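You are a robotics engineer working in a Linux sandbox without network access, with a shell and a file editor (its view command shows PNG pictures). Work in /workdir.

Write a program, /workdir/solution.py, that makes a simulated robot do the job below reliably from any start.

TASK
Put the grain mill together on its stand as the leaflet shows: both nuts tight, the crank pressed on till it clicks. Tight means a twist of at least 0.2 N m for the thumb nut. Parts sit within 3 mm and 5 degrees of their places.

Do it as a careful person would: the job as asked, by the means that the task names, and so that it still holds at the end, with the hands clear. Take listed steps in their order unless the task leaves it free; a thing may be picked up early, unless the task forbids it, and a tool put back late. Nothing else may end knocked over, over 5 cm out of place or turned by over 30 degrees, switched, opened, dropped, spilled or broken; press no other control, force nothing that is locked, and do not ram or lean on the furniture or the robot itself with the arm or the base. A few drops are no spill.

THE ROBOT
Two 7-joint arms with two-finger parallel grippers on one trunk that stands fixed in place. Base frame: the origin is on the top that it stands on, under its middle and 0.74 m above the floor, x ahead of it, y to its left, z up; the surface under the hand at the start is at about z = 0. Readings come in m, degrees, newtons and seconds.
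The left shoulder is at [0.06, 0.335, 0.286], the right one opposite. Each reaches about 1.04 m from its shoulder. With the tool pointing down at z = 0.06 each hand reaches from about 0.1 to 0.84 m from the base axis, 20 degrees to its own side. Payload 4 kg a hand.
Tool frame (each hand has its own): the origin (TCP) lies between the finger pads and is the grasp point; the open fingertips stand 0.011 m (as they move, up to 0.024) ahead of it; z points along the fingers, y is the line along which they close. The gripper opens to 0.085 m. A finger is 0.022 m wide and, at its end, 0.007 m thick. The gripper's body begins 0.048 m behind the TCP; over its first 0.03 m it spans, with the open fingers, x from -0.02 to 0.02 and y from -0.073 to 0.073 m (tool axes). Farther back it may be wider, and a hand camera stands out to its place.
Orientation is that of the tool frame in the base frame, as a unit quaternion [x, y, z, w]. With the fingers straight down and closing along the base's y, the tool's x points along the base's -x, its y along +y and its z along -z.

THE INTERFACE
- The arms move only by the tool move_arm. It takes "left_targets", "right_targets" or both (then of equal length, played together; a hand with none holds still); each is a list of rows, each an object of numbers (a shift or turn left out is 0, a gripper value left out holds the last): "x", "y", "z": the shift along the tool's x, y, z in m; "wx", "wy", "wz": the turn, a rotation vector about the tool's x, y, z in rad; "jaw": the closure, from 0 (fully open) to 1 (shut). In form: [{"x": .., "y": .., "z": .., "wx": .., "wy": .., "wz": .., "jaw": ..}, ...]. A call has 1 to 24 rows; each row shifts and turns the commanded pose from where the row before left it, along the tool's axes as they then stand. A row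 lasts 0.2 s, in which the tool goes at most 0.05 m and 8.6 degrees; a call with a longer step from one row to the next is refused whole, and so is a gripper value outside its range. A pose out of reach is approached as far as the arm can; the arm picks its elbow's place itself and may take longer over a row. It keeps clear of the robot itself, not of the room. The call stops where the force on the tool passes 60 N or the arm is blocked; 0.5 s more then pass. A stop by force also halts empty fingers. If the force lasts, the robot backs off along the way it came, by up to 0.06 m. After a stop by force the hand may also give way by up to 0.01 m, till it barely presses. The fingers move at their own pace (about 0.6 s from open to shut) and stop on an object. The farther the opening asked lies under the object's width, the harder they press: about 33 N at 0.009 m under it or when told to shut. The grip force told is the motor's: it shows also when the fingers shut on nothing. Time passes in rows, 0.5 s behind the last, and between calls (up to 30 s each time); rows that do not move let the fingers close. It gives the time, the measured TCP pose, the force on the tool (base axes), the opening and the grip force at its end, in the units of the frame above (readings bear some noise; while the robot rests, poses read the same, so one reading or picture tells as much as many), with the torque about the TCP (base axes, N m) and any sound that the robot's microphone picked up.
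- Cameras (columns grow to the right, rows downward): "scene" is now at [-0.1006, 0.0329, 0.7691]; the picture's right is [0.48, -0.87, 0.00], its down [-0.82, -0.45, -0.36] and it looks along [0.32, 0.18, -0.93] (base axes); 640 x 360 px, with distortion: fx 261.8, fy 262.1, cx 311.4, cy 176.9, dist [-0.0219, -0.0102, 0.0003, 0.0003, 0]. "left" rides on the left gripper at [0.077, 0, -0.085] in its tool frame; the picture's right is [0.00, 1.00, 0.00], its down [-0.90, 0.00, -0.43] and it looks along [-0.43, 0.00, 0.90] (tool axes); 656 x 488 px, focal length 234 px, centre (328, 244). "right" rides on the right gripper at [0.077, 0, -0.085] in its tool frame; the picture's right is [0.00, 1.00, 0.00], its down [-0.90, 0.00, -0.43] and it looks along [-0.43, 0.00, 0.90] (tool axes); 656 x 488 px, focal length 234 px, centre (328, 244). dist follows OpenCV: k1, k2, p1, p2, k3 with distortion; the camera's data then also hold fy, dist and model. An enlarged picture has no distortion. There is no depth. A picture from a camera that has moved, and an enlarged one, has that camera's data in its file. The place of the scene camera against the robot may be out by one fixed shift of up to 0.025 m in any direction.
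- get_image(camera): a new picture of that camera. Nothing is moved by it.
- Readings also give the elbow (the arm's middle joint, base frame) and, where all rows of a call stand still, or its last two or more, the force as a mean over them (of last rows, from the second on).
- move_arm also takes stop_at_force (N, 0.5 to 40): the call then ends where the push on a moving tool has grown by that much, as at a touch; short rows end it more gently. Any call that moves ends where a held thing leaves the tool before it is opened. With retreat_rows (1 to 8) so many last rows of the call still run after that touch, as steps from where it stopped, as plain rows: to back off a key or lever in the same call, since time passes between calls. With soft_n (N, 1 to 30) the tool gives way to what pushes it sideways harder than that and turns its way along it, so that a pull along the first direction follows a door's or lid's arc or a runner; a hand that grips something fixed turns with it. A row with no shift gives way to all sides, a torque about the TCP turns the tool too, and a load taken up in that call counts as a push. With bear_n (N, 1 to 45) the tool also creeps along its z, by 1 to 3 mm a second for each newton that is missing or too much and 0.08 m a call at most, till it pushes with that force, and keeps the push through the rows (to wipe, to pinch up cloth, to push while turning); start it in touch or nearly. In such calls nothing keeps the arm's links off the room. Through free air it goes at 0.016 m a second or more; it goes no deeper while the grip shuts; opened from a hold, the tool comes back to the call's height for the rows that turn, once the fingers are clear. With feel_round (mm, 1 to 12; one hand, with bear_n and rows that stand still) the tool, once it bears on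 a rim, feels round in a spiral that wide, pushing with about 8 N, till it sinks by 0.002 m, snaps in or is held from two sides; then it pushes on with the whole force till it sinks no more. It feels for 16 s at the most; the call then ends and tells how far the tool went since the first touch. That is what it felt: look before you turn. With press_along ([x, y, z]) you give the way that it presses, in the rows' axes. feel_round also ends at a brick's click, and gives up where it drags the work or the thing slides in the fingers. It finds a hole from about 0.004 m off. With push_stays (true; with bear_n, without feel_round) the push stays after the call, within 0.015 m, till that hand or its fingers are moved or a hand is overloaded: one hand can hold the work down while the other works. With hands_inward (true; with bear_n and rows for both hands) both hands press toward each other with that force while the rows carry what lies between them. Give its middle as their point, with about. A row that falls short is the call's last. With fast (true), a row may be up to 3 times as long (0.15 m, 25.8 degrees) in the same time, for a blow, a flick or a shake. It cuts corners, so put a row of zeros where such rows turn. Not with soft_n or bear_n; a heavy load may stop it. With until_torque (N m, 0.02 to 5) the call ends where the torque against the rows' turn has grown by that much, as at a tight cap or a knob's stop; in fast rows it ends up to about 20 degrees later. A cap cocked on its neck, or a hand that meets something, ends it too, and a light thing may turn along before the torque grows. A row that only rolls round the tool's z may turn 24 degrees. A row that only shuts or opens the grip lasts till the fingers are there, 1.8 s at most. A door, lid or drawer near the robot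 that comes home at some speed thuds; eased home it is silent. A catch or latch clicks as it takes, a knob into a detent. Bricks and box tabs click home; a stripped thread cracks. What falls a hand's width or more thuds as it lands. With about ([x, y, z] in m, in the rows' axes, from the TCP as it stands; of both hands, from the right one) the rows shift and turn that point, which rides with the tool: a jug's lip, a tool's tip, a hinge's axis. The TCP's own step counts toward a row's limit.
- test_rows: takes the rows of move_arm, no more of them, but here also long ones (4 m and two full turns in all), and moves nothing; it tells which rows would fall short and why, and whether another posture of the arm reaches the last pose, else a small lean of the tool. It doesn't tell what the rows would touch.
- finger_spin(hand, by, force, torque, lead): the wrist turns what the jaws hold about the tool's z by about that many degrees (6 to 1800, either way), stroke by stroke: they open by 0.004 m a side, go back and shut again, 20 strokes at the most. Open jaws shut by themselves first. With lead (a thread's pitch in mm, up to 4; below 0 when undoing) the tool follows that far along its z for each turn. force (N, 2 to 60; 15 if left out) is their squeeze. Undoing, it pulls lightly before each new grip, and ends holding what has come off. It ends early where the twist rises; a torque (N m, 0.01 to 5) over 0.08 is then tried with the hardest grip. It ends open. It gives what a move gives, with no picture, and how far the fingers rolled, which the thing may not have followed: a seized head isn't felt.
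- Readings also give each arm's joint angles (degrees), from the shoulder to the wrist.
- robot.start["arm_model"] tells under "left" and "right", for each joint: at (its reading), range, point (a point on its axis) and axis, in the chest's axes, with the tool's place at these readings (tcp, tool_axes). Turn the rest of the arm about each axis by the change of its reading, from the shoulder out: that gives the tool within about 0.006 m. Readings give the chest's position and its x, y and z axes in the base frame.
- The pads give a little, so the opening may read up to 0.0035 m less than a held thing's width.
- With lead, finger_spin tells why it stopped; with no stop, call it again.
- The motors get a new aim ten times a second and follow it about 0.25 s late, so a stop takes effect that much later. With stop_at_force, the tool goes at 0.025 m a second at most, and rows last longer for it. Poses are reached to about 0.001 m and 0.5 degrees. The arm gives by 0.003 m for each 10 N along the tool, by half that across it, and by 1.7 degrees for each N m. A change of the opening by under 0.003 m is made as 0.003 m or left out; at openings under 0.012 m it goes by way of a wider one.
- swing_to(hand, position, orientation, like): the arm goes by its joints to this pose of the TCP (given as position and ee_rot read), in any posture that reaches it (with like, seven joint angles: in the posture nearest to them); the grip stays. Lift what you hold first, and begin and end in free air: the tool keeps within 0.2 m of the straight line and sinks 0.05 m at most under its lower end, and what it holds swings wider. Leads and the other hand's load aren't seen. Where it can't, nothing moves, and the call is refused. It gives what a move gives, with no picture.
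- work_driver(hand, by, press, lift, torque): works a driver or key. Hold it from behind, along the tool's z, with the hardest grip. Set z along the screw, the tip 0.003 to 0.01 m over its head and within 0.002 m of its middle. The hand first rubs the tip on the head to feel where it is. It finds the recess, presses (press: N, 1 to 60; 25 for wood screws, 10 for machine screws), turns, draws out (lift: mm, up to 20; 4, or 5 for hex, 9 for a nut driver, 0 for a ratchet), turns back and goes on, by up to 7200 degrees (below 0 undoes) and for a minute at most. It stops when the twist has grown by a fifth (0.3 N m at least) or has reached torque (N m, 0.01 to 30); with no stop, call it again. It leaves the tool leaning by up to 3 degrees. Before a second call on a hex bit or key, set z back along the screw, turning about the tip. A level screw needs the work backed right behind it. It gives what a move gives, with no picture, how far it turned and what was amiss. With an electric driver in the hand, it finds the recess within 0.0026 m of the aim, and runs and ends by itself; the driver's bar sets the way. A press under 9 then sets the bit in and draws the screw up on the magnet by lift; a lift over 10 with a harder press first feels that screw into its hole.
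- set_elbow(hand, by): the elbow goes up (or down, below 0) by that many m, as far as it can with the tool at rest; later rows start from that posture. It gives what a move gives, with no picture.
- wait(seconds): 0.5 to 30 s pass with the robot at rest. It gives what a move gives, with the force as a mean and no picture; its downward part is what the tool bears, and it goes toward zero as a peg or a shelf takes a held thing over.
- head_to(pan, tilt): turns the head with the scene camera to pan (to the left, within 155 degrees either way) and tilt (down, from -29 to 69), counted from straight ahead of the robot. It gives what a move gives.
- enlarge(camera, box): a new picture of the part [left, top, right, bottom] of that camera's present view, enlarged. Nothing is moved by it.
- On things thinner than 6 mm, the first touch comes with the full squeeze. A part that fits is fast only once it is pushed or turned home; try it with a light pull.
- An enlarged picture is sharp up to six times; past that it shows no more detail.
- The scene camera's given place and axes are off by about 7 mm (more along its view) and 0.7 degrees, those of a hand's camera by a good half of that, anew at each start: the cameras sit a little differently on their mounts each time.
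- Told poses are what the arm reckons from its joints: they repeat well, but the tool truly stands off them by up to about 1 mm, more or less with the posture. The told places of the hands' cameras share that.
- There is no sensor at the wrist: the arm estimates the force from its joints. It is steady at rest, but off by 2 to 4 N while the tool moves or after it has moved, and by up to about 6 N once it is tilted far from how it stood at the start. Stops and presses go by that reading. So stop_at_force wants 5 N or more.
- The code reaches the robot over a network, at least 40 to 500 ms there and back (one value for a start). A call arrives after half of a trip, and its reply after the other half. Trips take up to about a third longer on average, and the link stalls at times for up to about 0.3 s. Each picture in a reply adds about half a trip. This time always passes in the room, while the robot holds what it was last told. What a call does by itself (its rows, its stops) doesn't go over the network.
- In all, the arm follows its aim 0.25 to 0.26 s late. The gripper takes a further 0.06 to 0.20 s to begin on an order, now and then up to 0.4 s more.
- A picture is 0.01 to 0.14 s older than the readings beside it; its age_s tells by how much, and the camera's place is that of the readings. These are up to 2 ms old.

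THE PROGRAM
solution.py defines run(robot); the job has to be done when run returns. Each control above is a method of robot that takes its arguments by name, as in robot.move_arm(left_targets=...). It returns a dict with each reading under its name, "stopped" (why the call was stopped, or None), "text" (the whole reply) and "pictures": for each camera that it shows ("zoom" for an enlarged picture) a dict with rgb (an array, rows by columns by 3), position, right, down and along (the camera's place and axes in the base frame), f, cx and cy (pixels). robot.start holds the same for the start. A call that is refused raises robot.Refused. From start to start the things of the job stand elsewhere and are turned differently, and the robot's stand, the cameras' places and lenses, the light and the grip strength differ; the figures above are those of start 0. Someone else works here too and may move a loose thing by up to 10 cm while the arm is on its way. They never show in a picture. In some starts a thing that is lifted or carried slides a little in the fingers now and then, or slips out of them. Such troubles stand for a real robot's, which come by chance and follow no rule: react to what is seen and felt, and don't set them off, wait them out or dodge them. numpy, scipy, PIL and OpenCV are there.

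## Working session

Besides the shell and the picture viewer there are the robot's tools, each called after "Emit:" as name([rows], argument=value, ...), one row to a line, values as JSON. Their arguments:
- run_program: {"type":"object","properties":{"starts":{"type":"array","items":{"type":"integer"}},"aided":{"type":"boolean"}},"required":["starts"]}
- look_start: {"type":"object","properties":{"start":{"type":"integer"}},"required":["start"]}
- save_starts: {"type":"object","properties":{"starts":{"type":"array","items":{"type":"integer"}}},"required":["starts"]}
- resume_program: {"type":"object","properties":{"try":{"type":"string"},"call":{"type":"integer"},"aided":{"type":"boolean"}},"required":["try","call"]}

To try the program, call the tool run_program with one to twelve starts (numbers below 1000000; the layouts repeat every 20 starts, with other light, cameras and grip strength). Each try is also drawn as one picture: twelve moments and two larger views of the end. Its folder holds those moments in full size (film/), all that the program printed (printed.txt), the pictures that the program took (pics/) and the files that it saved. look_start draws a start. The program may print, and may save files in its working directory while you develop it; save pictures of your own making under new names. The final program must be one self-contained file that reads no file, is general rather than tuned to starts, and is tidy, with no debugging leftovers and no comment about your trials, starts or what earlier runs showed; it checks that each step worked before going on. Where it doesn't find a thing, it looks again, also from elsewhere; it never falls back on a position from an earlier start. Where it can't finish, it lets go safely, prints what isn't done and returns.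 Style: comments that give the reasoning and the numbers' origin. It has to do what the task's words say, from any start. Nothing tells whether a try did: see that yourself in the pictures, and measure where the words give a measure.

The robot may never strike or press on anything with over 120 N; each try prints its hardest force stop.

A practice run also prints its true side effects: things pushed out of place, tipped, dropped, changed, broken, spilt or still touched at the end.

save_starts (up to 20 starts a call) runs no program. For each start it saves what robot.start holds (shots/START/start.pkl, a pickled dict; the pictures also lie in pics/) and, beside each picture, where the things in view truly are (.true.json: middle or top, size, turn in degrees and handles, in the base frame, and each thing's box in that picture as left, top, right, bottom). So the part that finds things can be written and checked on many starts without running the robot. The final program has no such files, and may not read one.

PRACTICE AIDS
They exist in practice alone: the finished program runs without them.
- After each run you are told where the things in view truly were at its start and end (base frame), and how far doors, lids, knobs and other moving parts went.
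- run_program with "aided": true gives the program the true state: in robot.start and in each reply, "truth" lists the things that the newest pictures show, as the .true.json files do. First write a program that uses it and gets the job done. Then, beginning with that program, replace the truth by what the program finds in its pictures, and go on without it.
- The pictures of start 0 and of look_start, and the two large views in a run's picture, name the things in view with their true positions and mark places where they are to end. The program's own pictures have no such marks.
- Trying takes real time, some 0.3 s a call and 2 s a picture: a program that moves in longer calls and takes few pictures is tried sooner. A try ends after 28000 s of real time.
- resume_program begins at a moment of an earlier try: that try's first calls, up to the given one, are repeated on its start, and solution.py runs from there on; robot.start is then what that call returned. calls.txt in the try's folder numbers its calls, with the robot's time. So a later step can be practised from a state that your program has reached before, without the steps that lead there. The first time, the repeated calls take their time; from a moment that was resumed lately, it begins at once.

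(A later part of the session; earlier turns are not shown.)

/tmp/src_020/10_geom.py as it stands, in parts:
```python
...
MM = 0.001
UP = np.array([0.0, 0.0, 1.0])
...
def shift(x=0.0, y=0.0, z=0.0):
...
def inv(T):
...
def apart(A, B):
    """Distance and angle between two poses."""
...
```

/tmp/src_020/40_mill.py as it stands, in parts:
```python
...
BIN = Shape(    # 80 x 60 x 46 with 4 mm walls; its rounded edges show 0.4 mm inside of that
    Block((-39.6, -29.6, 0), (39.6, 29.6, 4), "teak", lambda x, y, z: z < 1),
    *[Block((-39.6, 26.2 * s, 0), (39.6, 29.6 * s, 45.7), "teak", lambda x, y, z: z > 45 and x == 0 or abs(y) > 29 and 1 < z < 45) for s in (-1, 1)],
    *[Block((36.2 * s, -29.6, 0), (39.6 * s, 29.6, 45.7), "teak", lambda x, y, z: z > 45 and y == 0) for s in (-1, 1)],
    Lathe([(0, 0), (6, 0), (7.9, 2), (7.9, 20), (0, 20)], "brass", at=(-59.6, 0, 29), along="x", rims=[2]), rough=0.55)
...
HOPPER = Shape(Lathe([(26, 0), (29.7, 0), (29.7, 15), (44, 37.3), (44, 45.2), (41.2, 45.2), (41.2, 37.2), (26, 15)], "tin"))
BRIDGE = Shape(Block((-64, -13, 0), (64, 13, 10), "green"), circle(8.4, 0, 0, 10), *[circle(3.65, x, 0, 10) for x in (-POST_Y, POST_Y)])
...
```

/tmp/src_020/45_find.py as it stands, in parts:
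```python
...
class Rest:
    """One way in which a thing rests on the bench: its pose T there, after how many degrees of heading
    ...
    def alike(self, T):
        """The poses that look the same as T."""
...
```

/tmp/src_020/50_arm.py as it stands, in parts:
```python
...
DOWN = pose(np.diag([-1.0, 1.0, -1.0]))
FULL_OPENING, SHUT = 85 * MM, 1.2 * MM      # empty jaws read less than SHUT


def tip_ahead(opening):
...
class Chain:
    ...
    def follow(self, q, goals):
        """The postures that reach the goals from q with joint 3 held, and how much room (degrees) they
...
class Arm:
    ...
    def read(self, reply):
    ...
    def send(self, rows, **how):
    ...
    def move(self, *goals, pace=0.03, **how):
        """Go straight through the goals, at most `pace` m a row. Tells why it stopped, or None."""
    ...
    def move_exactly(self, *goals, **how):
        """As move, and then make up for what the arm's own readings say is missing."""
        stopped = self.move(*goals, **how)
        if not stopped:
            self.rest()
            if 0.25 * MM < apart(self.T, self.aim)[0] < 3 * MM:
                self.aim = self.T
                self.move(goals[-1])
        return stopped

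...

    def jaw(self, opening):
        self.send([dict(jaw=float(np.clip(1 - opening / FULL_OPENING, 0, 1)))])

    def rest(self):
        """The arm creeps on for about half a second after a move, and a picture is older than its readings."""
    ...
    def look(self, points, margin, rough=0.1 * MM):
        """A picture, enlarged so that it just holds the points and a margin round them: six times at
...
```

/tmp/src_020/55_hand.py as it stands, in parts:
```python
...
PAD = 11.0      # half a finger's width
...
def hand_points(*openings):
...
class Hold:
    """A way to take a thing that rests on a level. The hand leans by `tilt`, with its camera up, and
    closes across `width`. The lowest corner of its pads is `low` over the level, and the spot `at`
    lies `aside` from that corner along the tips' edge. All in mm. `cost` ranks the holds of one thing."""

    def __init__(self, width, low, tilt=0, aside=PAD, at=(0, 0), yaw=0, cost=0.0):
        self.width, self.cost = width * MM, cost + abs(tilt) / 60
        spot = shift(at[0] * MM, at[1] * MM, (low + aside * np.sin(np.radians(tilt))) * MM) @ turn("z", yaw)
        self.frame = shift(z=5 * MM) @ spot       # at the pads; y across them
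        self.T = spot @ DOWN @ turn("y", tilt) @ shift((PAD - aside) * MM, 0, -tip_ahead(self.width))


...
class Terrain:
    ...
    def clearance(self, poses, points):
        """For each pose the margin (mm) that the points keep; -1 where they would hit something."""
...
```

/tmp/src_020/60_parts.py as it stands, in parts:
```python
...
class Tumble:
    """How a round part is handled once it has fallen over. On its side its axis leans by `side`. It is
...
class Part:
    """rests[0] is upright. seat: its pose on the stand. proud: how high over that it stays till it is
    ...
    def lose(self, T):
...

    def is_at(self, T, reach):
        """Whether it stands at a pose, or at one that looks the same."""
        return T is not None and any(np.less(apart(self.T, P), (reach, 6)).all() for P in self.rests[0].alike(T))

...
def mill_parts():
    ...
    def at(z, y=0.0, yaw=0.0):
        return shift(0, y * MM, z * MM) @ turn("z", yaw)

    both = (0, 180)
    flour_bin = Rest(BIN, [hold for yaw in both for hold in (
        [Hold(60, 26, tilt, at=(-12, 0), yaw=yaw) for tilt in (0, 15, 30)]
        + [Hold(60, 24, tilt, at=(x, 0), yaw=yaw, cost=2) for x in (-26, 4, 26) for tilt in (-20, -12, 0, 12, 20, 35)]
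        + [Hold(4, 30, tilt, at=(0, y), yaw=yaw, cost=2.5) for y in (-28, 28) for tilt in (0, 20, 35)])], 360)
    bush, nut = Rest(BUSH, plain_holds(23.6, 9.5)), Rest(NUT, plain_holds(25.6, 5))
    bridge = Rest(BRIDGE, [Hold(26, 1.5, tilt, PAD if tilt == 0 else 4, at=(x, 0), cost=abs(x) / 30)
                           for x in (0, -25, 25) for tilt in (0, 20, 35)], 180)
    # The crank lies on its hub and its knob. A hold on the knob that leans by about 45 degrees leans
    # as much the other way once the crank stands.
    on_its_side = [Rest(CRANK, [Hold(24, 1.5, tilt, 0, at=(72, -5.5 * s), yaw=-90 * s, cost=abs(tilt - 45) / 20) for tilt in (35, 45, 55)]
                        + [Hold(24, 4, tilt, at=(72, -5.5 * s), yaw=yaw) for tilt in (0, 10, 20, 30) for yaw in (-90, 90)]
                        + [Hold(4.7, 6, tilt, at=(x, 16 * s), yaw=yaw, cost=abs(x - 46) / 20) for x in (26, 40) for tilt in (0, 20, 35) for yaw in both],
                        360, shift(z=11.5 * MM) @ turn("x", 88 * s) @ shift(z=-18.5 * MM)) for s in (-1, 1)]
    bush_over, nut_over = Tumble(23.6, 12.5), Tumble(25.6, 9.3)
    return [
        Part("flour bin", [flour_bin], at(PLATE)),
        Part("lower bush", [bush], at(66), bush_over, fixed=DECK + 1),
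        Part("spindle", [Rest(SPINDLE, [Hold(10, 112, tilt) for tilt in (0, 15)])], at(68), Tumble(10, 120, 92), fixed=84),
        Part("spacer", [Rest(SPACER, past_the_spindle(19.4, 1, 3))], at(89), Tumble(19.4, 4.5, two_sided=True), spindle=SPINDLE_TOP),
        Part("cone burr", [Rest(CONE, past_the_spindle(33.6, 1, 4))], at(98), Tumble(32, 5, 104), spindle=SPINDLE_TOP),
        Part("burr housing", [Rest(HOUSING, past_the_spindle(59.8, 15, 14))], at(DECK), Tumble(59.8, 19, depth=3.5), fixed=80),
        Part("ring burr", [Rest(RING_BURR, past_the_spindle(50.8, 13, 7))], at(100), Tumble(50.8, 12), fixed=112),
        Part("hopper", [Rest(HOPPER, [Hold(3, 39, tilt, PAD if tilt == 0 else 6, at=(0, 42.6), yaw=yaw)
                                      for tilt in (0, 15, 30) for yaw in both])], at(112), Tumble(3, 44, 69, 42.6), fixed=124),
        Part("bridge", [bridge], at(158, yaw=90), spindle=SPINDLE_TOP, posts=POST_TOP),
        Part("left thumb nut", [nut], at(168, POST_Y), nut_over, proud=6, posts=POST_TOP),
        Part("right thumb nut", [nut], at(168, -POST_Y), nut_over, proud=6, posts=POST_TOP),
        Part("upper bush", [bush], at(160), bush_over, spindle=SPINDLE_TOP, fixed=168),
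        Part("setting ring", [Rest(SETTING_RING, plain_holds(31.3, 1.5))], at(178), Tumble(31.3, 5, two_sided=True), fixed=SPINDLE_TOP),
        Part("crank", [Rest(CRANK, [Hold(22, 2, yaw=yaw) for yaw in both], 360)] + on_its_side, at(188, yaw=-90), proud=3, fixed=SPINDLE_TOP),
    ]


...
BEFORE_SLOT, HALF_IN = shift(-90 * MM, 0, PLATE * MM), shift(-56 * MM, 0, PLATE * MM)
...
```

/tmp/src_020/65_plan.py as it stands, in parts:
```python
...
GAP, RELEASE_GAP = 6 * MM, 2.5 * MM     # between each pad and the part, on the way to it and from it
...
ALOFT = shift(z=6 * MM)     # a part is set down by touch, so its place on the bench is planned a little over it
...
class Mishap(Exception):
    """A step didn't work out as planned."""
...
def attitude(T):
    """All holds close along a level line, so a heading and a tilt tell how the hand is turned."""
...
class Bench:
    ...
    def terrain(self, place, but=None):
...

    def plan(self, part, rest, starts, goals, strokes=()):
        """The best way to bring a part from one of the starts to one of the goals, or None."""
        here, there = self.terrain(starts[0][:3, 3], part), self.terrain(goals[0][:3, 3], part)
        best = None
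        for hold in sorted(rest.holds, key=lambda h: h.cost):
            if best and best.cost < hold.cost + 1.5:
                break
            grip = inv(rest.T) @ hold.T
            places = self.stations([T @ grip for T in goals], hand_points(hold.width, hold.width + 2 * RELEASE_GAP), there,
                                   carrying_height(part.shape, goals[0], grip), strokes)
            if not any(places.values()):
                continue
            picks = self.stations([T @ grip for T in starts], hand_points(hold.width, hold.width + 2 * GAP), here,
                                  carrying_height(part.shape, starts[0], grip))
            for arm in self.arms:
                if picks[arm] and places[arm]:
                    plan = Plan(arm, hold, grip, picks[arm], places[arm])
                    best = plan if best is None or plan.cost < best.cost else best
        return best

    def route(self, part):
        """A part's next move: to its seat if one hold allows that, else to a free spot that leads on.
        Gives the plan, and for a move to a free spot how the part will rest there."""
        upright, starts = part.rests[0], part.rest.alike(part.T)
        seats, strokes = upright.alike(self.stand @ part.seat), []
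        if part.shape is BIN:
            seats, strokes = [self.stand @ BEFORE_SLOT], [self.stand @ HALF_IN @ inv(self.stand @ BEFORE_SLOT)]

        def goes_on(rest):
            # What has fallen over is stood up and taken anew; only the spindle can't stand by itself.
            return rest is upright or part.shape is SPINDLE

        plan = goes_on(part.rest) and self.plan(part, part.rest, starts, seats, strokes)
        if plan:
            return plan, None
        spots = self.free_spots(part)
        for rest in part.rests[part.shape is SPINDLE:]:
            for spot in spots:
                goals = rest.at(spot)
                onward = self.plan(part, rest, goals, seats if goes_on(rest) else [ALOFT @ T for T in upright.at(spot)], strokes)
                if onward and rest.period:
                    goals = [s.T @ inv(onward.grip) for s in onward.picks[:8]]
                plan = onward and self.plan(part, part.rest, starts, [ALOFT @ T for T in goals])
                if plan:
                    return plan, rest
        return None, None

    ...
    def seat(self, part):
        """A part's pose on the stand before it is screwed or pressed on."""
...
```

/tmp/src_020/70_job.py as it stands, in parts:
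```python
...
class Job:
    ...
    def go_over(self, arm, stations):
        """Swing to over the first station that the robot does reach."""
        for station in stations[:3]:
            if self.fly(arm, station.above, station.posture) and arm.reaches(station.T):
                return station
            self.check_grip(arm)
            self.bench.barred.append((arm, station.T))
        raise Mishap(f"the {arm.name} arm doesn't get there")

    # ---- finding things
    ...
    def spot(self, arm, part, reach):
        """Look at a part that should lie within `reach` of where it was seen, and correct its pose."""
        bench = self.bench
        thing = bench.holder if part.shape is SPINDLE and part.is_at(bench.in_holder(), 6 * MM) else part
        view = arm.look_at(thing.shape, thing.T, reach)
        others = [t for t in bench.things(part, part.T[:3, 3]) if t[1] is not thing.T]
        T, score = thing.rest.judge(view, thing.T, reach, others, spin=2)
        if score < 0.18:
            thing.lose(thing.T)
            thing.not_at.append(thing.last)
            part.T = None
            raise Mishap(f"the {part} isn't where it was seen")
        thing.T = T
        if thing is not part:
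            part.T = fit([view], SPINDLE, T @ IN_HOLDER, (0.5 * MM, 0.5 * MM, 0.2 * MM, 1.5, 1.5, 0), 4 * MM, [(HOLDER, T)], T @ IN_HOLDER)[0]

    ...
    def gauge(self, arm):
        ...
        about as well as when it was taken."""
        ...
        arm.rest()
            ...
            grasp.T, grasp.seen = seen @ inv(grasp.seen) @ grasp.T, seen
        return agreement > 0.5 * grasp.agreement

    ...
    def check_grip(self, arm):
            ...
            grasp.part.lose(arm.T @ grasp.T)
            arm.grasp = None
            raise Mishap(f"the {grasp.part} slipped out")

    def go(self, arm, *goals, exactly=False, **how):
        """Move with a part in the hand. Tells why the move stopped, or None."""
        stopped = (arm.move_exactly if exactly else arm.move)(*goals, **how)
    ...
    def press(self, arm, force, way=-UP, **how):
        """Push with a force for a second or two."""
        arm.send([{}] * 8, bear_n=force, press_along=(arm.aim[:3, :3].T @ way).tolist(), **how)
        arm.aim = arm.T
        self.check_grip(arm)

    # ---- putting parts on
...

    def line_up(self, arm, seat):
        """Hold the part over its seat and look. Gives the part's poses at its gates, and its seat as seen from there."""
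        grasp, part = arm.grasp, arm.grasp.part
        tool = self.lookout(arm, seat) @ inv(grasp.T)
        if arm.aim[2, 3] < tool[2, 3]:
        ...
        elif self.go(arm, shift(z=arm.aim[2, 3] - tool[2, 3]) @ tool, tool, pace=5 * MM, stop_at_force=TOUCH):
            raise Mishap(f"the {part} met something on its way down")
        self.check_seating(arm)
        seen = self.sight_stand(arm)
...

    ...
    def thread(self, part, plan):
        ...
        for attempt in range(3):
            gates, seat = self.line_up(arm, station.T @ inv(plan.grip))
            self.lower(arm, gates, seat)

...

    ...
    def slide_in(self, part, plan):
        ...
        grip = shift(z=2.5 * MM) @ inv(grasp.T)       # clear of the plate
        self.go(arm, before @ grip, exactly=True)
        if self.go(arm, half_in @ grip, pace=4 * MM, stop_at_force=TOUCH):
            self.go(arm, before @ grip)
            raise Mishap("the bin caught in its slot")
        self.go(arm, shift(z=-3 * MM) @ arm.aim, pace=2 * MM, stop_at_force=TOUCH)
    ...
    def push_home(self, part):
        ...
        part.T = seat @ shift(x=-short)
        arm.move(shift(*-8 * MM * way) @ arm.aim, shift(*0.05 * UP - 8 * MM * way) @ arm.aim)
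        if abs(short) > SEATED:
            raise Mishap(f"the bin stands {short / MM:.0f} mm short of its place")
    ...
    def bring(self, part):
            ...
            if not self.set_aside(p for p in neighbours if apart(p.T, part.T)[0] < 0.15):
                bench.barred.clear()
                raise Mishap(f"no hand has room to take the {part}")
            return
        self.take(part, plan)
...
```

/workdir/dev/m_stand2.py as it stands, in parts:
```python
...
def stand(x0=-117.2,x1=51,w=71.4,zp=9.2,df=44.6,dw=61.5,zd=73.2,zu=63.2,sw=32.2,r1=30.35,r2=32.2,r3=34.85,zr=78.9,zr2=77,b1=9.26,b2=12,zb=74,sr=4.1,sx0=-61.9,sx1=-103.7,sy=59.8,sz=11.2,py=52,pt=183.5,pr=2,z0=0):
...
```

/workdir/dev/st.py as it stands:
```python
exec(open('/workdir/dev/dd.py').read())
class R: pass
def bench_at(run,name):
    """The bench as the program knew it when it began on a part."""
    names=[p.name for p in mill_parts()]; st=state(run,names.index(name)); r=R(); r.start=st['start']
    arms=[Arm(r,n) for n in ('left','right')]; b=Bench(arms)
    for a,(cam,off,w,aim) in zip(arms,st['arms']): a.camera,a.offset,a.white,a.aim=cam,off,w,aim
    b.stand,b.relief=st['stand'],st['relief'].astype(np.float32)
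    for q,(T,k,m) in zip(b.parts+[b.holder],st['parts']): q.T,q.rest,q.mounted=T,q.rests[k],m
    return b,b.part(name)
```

```bash
cd /workdir; export OMP_NUM_THREADS=1; sed -n "/== lower/,/== spindle/p" runs/020_start19/dev.txt | grep -E "route|carried|stop|lowered|pressed" | cut -c1-170;  sed -n "/== lower/,/== spindle/p" runs/020_start39/dev.txt | grep -E "route|carried" | cut -c1-170; sed -n 153,156p runs/020_start19/calls.txt | cut -c1-300; cat > /tmp/t7.py <<'E'
exec(open('/workdir/dev/st.py').read())
b,p=bench_at('020_start19','lower bush'); pl,_=b.route(p); there=b.terrain(b.stand[:3,3],p)
for s in pl.places[:6]:
    q,r=pl.arm.chain.follow(s.posture[None],s.T[None]); print('%.1f'%s.cost,np.round(attitude(s.T)),there.clearance([s.T],hand_points(pl.hold.width,pl.hold.width+2*RELEASE_GAP)),q.round(),r.round())
E
python3 /tmp/t7.py; grep -h "gauge" runs/019*/dev.txt runs/020*/dev.txt | sed -E 's/.*base ([0-9.]+).*/\1/' | sort -n | head -20 | tr '\n' ' '
```

```text
[134  425]  route right tilt 25 pick 1.9 place 4.2 
[153  464]  carried, z 170 tool [ 384.8 -351.4  206. ]
[154  469]    stop: row 19 (right hand): TOUCH by as mu | F [ 0.3  1.1 -1.2] z 130.0 {}
[156  473]  carried, z 52 tool [ 287.3 -195.6   88.3]
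[159  480]    stop: row 19 (right hand): TOUCH by as mu | F [-0.1  1.5 -0.2] z 36.1 {}
[160  482]  pressed (6,) {} [ 288.2 -195.    36.1] F [-0.2  0.9  5.3]
[179  519]  route right tilt -0 pick 3.1 place 2.8 
[197  554]  carried, z 173 tool [ 379.1 -350.9  206.2]
[205  567]    stop: row 7 (right hand): TOUCH by as muc | F [-0.1  0.1  1. ] z 106.0 {}
[205  567]  lowered to [-0.4 -0.2  6.3]
[206  570]  pressed (12,) {} [-0.3 -0.1  5.4] F [-3.3  0.5  9.5]
[207  572]  pressed (25,) {} [-0.5  0.   1.9] F [-7.4  0.8 25.6]
[217  588]    stop: row 9 (right hand): TOUCH by as muc | F [-1.   0.1  1. ] z 110.6 {}
[218  591]  pressed (15,) {} [ 380.6 -349.6  110.4] F [-3.  -0.8 14.9]
[219  593]  pressed (30,) {} [ 380.5 -349.5  108.4] F [-5.2  1.4 29.6]
[133  392]  route right tilt -0 pick 0.6 place 2.8 
[152  418]  carried, z 153 tool [ 380.1 -350.2  186.1]
153 464.4 s move_arm
154 469.0 s move_arm
155 470.0 s test_rows
156 472.9 s move_arm
4.2 [-10.  25.] [2.] [[-28.  43. -35. 102.  18.  68. 155.]] [20.]
4.4 [-0. 25.] [2.] [[  38.   56.   70.  104.  -38.   82. -132.]] [35.]
4.6 [10. 25.] [1.] [[  23.   40.   35.  104.  -15.   67. -152.]] [23.]
0.08 0.14 0.37 0.37 0.37 0.38 0.39 0.40 0.40 0.40 0.41 0.42 0.42 0.42 0.43 0.43 0.43 0.44 0.44 0.44 
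```

```bash
cd /workdir; export OMP_NUM_THREADS=1; cat > /tmp/e5.py <<'E'
import sys; sys.path.insert(0,'/workdir/dev'); from ed import ed
ed('55_hand.py','''    lies `aside` from that corner along the tips' edge. All in mm. `cost` ranks the holds of one thing."""

    def __init__(self, width, low, tilt=0, aside=PAD, at=(0, 0), yaw=0, cost=0.0):
        self.width, self.cost = width * MM, cost + abs(tilt) / 60
''','''    lies `aside` from that corner along the tips' edge. All in mm. `cost` ranks the holds of one thing;
    one that isn't `firm` only serves to move it about on the bench."""

    def __init__(self, width, low, tilt=0, aside=PAD, at=(0, 0), yaw=0, cost=0.0, firm=True):
        self.width, self.cost, self.firm = width * MM, cost + abs(tilt) / 60, firm
''')
ed('60_parts.py',('        Part("hopper", [Rest(HOPPER','        Part("bridge"'),'''        Part("hopper", [hopper], at(112), Tumble(3, 44, 69, 42.6), fixed=124),
''','''    bridge = Rest(BRIDGE,''','''    # The hopper is wider than the jaws open, so its rim is pinched. Pads that lean only catch that with a corner.
    hopper = Rest(HOPPER, [Hold(3, 39, tilt, PAD if tilt == 0 else 6, at=(0, 42.6), yaw=yaw, cost=tilt / 10, firm=tilt == 0)
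                           for tilt in (0, 8, 15, 25) for yaw in both])
    bridge = Rest(BRIDGE,''')
ed('65_plan.py',('    def plan(self, part, rest','        best = None'),'''    def plan(self, part, rest, starts, goals=None):
        """The best way to bring a part from one of the starts to one of the goals, or else to its seat.
        None if there is none."""
        holds, strokes = [hold for hold in rest.holds if goals or hold.firm], []
        if not goals and part.shape is BIN:
            goals, strokes = [self.stand @ BEFORE_SLOT], [self.stand @ HALF_IN @ inv(self.stand @ BEFORE_SLOT)]
        goals = goals or part.rests[0].alike(self.stand @ part.seat)
        here, there = self.terrain(starts[0][:3, 3], part), self.terrain(goals[0][:3, 3], part)
''','for hold in sorted(rest.holds, key','for hold in sorted(holds, key',
('        seats, strokes = upright.alike','\n        def goes_on'),'',
'self.plan(part, part.rest, starts, seats, strokes)','self.plan(part, part.rest, starts)',
'seats if goes_on(rest) else [ALOFT @ T for T in upright.at(spot)], strokes)','None if goes_on(rest) else [ALOFT @ T for T in upright.at(spot)])')
ed('50_arm.py','''        """As move, and then make up for what the arm's own readings say is missing."""
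        stopped = self.move(*goals, **how)
        if not stopped:
            self.rest()
            if 0.25 * MM < apart(self.T, self.aim)[0] < 3 * MM:
''','''        """As move, and then make up for what the arm's own readings say is missing."""
        stopped = self.move(*goals, **how)
        if not stopped:
            self.rest()
            if apart(self.T, self.aim)[0] > 0.25 * MM:
''','''    def jaw(self, opening):
''','''    def press(self, force, way, **how):
        """Push with a force for a second or two. The aim is then beyond the tool by what the arm gives."""
        self.send([{}] * 8, bear_n=force, press_along=(self.aim[:3, :3].T @ way).tolist(), **how)
        self.aim = shift(*GIVE * max(0, -self.force @ way) * way) @ self.T

    def jaw(self, opening):
''','''FULL_OPENING, SHUT = 85 * MM, 1.2 * MM      # empty jaws read less than SHUT
''','''FULL_OPENING, SHUT = 85 * MM, 1.2 * MM      # empty jaws read less than SHUT
GIVE = 0.4 * MM         # for each newton that the tool pushes with
''')
ed('70_job.py','''        arm.send([{}] * 8, bear_n=force, press_along=(arm.aim[:3, :3].T @ way).tolist(), **how)
        arm.aim = arm.T
        self.check_grip(arm)
''','''        arm.press(force, way, **how)
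        self.check_grip(arm)
''','''        """Push with a force for a second or two."""
''','','''        arm.grasp = None
        arm.jaw(arm.opening + 2 * RELEASE_GAP)
''','''        arm.grasp = None
        if arm.aim[2, 3] < arm.T[2, 3] - 2 * MM:
            arm.move(shift(z=-MM) @ arm.T)      # a hand that still pushes would spring down as it opens
        arm.jaw(arm.opening + 2 * RELEASE_GAP)
''','return agreement > 0.5 * grasp.agreement','return agreement > max(0.5 * grasp.agreement, 0.15)',
'''        self.go(arm, before @ grip, exactly=True)
''','''        self.go(arm, before @ grip, exactly=True)
        if grasp.agreement < 0.15:
            raise Mishap("the bin didn't settle on the plate")
''','''    def line_up(self, arm, seat):
        """Hold the part over its seat and look. Gives the part's poses at its gates, and its seat as seen from there."""
        grasp, part = arm.grasp, arm.grasp.part
''','''    def line_up(self, arm, station, seat):
        """Hold the part over its seat and look. Gives the part's poses at its gates, and its seat as seen from there."""
        grasp, part = arm.grasp, arm.grasp.part
''','''            raise Mishap(f"the {part} met something on its way down")
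''','''            self.bench.barred.append((arm, station.T))
            raise Mishap(f"the {part} was stopped on its way down")
''','self.line_up(arm, station.T @ inv(plan.grip))','self.line_up(arm, station, station.T @ inv(plan.grip))',
'''                bench.barred.clear()
''','''                bench.barred.clear()
                part.doubt()
''','''            thing.lose(thing.T)
            thing.not_at.append(thing.last)
''','''            thing.doubt()
''','''        arm.move(shift(*-8 * MM * way) @ arm.aim, shift(*0.05 * UP - 8 * MM * way) @ arm.aim)
''','''        arm.move(shift(*-8 * MM * way) @ arm.T, shift(*0.05 * UP - 8 * MM * way) @ arm.T)
''')
ed('60_parts.py','''    def is_at(self''','''    def doubt(self):
        """Have it looked for anew, and rather elsewhere."""
        self.lose(self.T)
        self.not_at.append(self.last)

    def is_at(self''')
E
python3 /tmp/e5.py; cat dev/resume.sh; grep "== " runs/020_start17/dev.txt | tail -4; (python3 dev/t_plan.py 0 1 2 3 4 5 6 7 8 9 > /tmp/o1 2>&1 &  python3 dev/t_plan.py 10 11 12 13 14 15 16 17 18 19 > /tmp/o2 2>&1; wait); cat /tmp/o1 /tmp/o2 | sed -E 's/(^[0-9]+:).*( bin=[^ ]*).*( hopp=[^ ]*).*/\1\2\3/' | tr '\n' ';'; grep -c NONE /tmp/o1 /tmp/o2
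```

```text
#!/bin/bash
# resume.sh RUN CALL [extra]
cd /workdir; dev/build.sh dev $3
echo "_RESUME = pickle.loads(zlib.decompress(base64.b64decode('$(base64 -w0 runs/$1/state$2.bin)')))" >> solution.py
[456 1101] == right thumb nut MB 335
[540 1441] == upper bush MB 335
[580 1494] == setting ring MB 335
[611 1531] == crank MB 335
0: bin=r0/2/2 hopp=l0/1/2;1: bin=r0/1/2 hopp=l0/1/2;2: bin=r0/1/2 hopp=l0/2/2;3: bin=r0/2/2 hopp=l0/1/2;4: bin=r15/1/1 hopp=l0/1/2;5: bin=r15/3/1 hopp=r0/1/2;6: bin=r15/2/1 hopp=l8/3/1>l0/1/2;7: bin=r15/2/1 hopp=r25/1/1>l0/1/2;8: bin=l0/1/2 hopp=l0/1/2;9: bin=r0/1/2 hopp=l0/1/2;10: bin=r0/1/2 hopp=r0/1/2;11: bin=r15/1/1 hopp=l0/1/2;12: bin=r12/1/2 hopp=r0/1/2;13: bin=r0/1/2 hopp=l0/1/2;14: bin=l30/3/2>r30/1/1 hopp=l0/1/2;15: bin=r15/1/1 hopp=l0/1/2;16: bin=l15/1/1 hopp=r0/1/2;17: bin=r15/1/1 hopp=l0/1/2;18: bin=r15/1/1 hopp=l0/1/2;19: bin=l30/4/1>r12/3/4 hopp=r0/1/2;/tmp/o1:0
/tmp/o2:0
```

```bash
cd /workdir && ls && ls src dev && wc -l src/* && cat dev/build.sh && cat dev/resume.sh
```

```text
dev
pics
runs
shots
solution.py
src
start0
dev:
ba0.py
base.py
build.sh
data.py
dd.py
dumps.py
dv.py
e1.py
e2.py
e3.py
e4.py
e5.py
e6.py
e7.py
e8.py
ed.py
hook.py
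kinds.py
lg.sh
m_finger.py
m_parts.py
m_parts2.py
m_stand.py
m_stand2.py
mont.py
recal.py
resume.sh
show2.py
show_survey.py
st.py
t_find.py
t_holds.py
t_holds2.py
t_insp.py
t_lay.py
t_leaf.py
t_plan.py
t_relief.py
t_survey.py
t_way.py
t_world.py
truth.py

src:
10_geom.py
20_solids.py
30_view.py
40_mill.py
45_find.py
50_arm.py
55_hand.py
60_parts.py
65_plan.py
70_job.py
    75 src/10_geom.py
   141 src/20_solids.py
   235 src/30_view.py
    44 src/40_mill.py
   133 src/45_find.py
   245 src/50_arm.py
   147 src/55_hand.py
   164 src/60_parts.py
   245 src/65_plan.py
   668 src/70_job.py
  2097 total
#!/bin/bash
cd /workdir; cat src/*.py $([ "$1" = clean ] || echo dev/hook.py) $2 > solution.py; python3 -m py_compile solution.py && rm -rf __pycache__
#!/bin/bash
# resume.sh RUN CALL [extra]
cd /workdir; dev/build.sh dev $3
echo "_RESUME = pickle.loads(zlib.decompress(base64.b64decode('$(base64 -w0 runs/$1/state$2.bin)')))" >> solution.py
```

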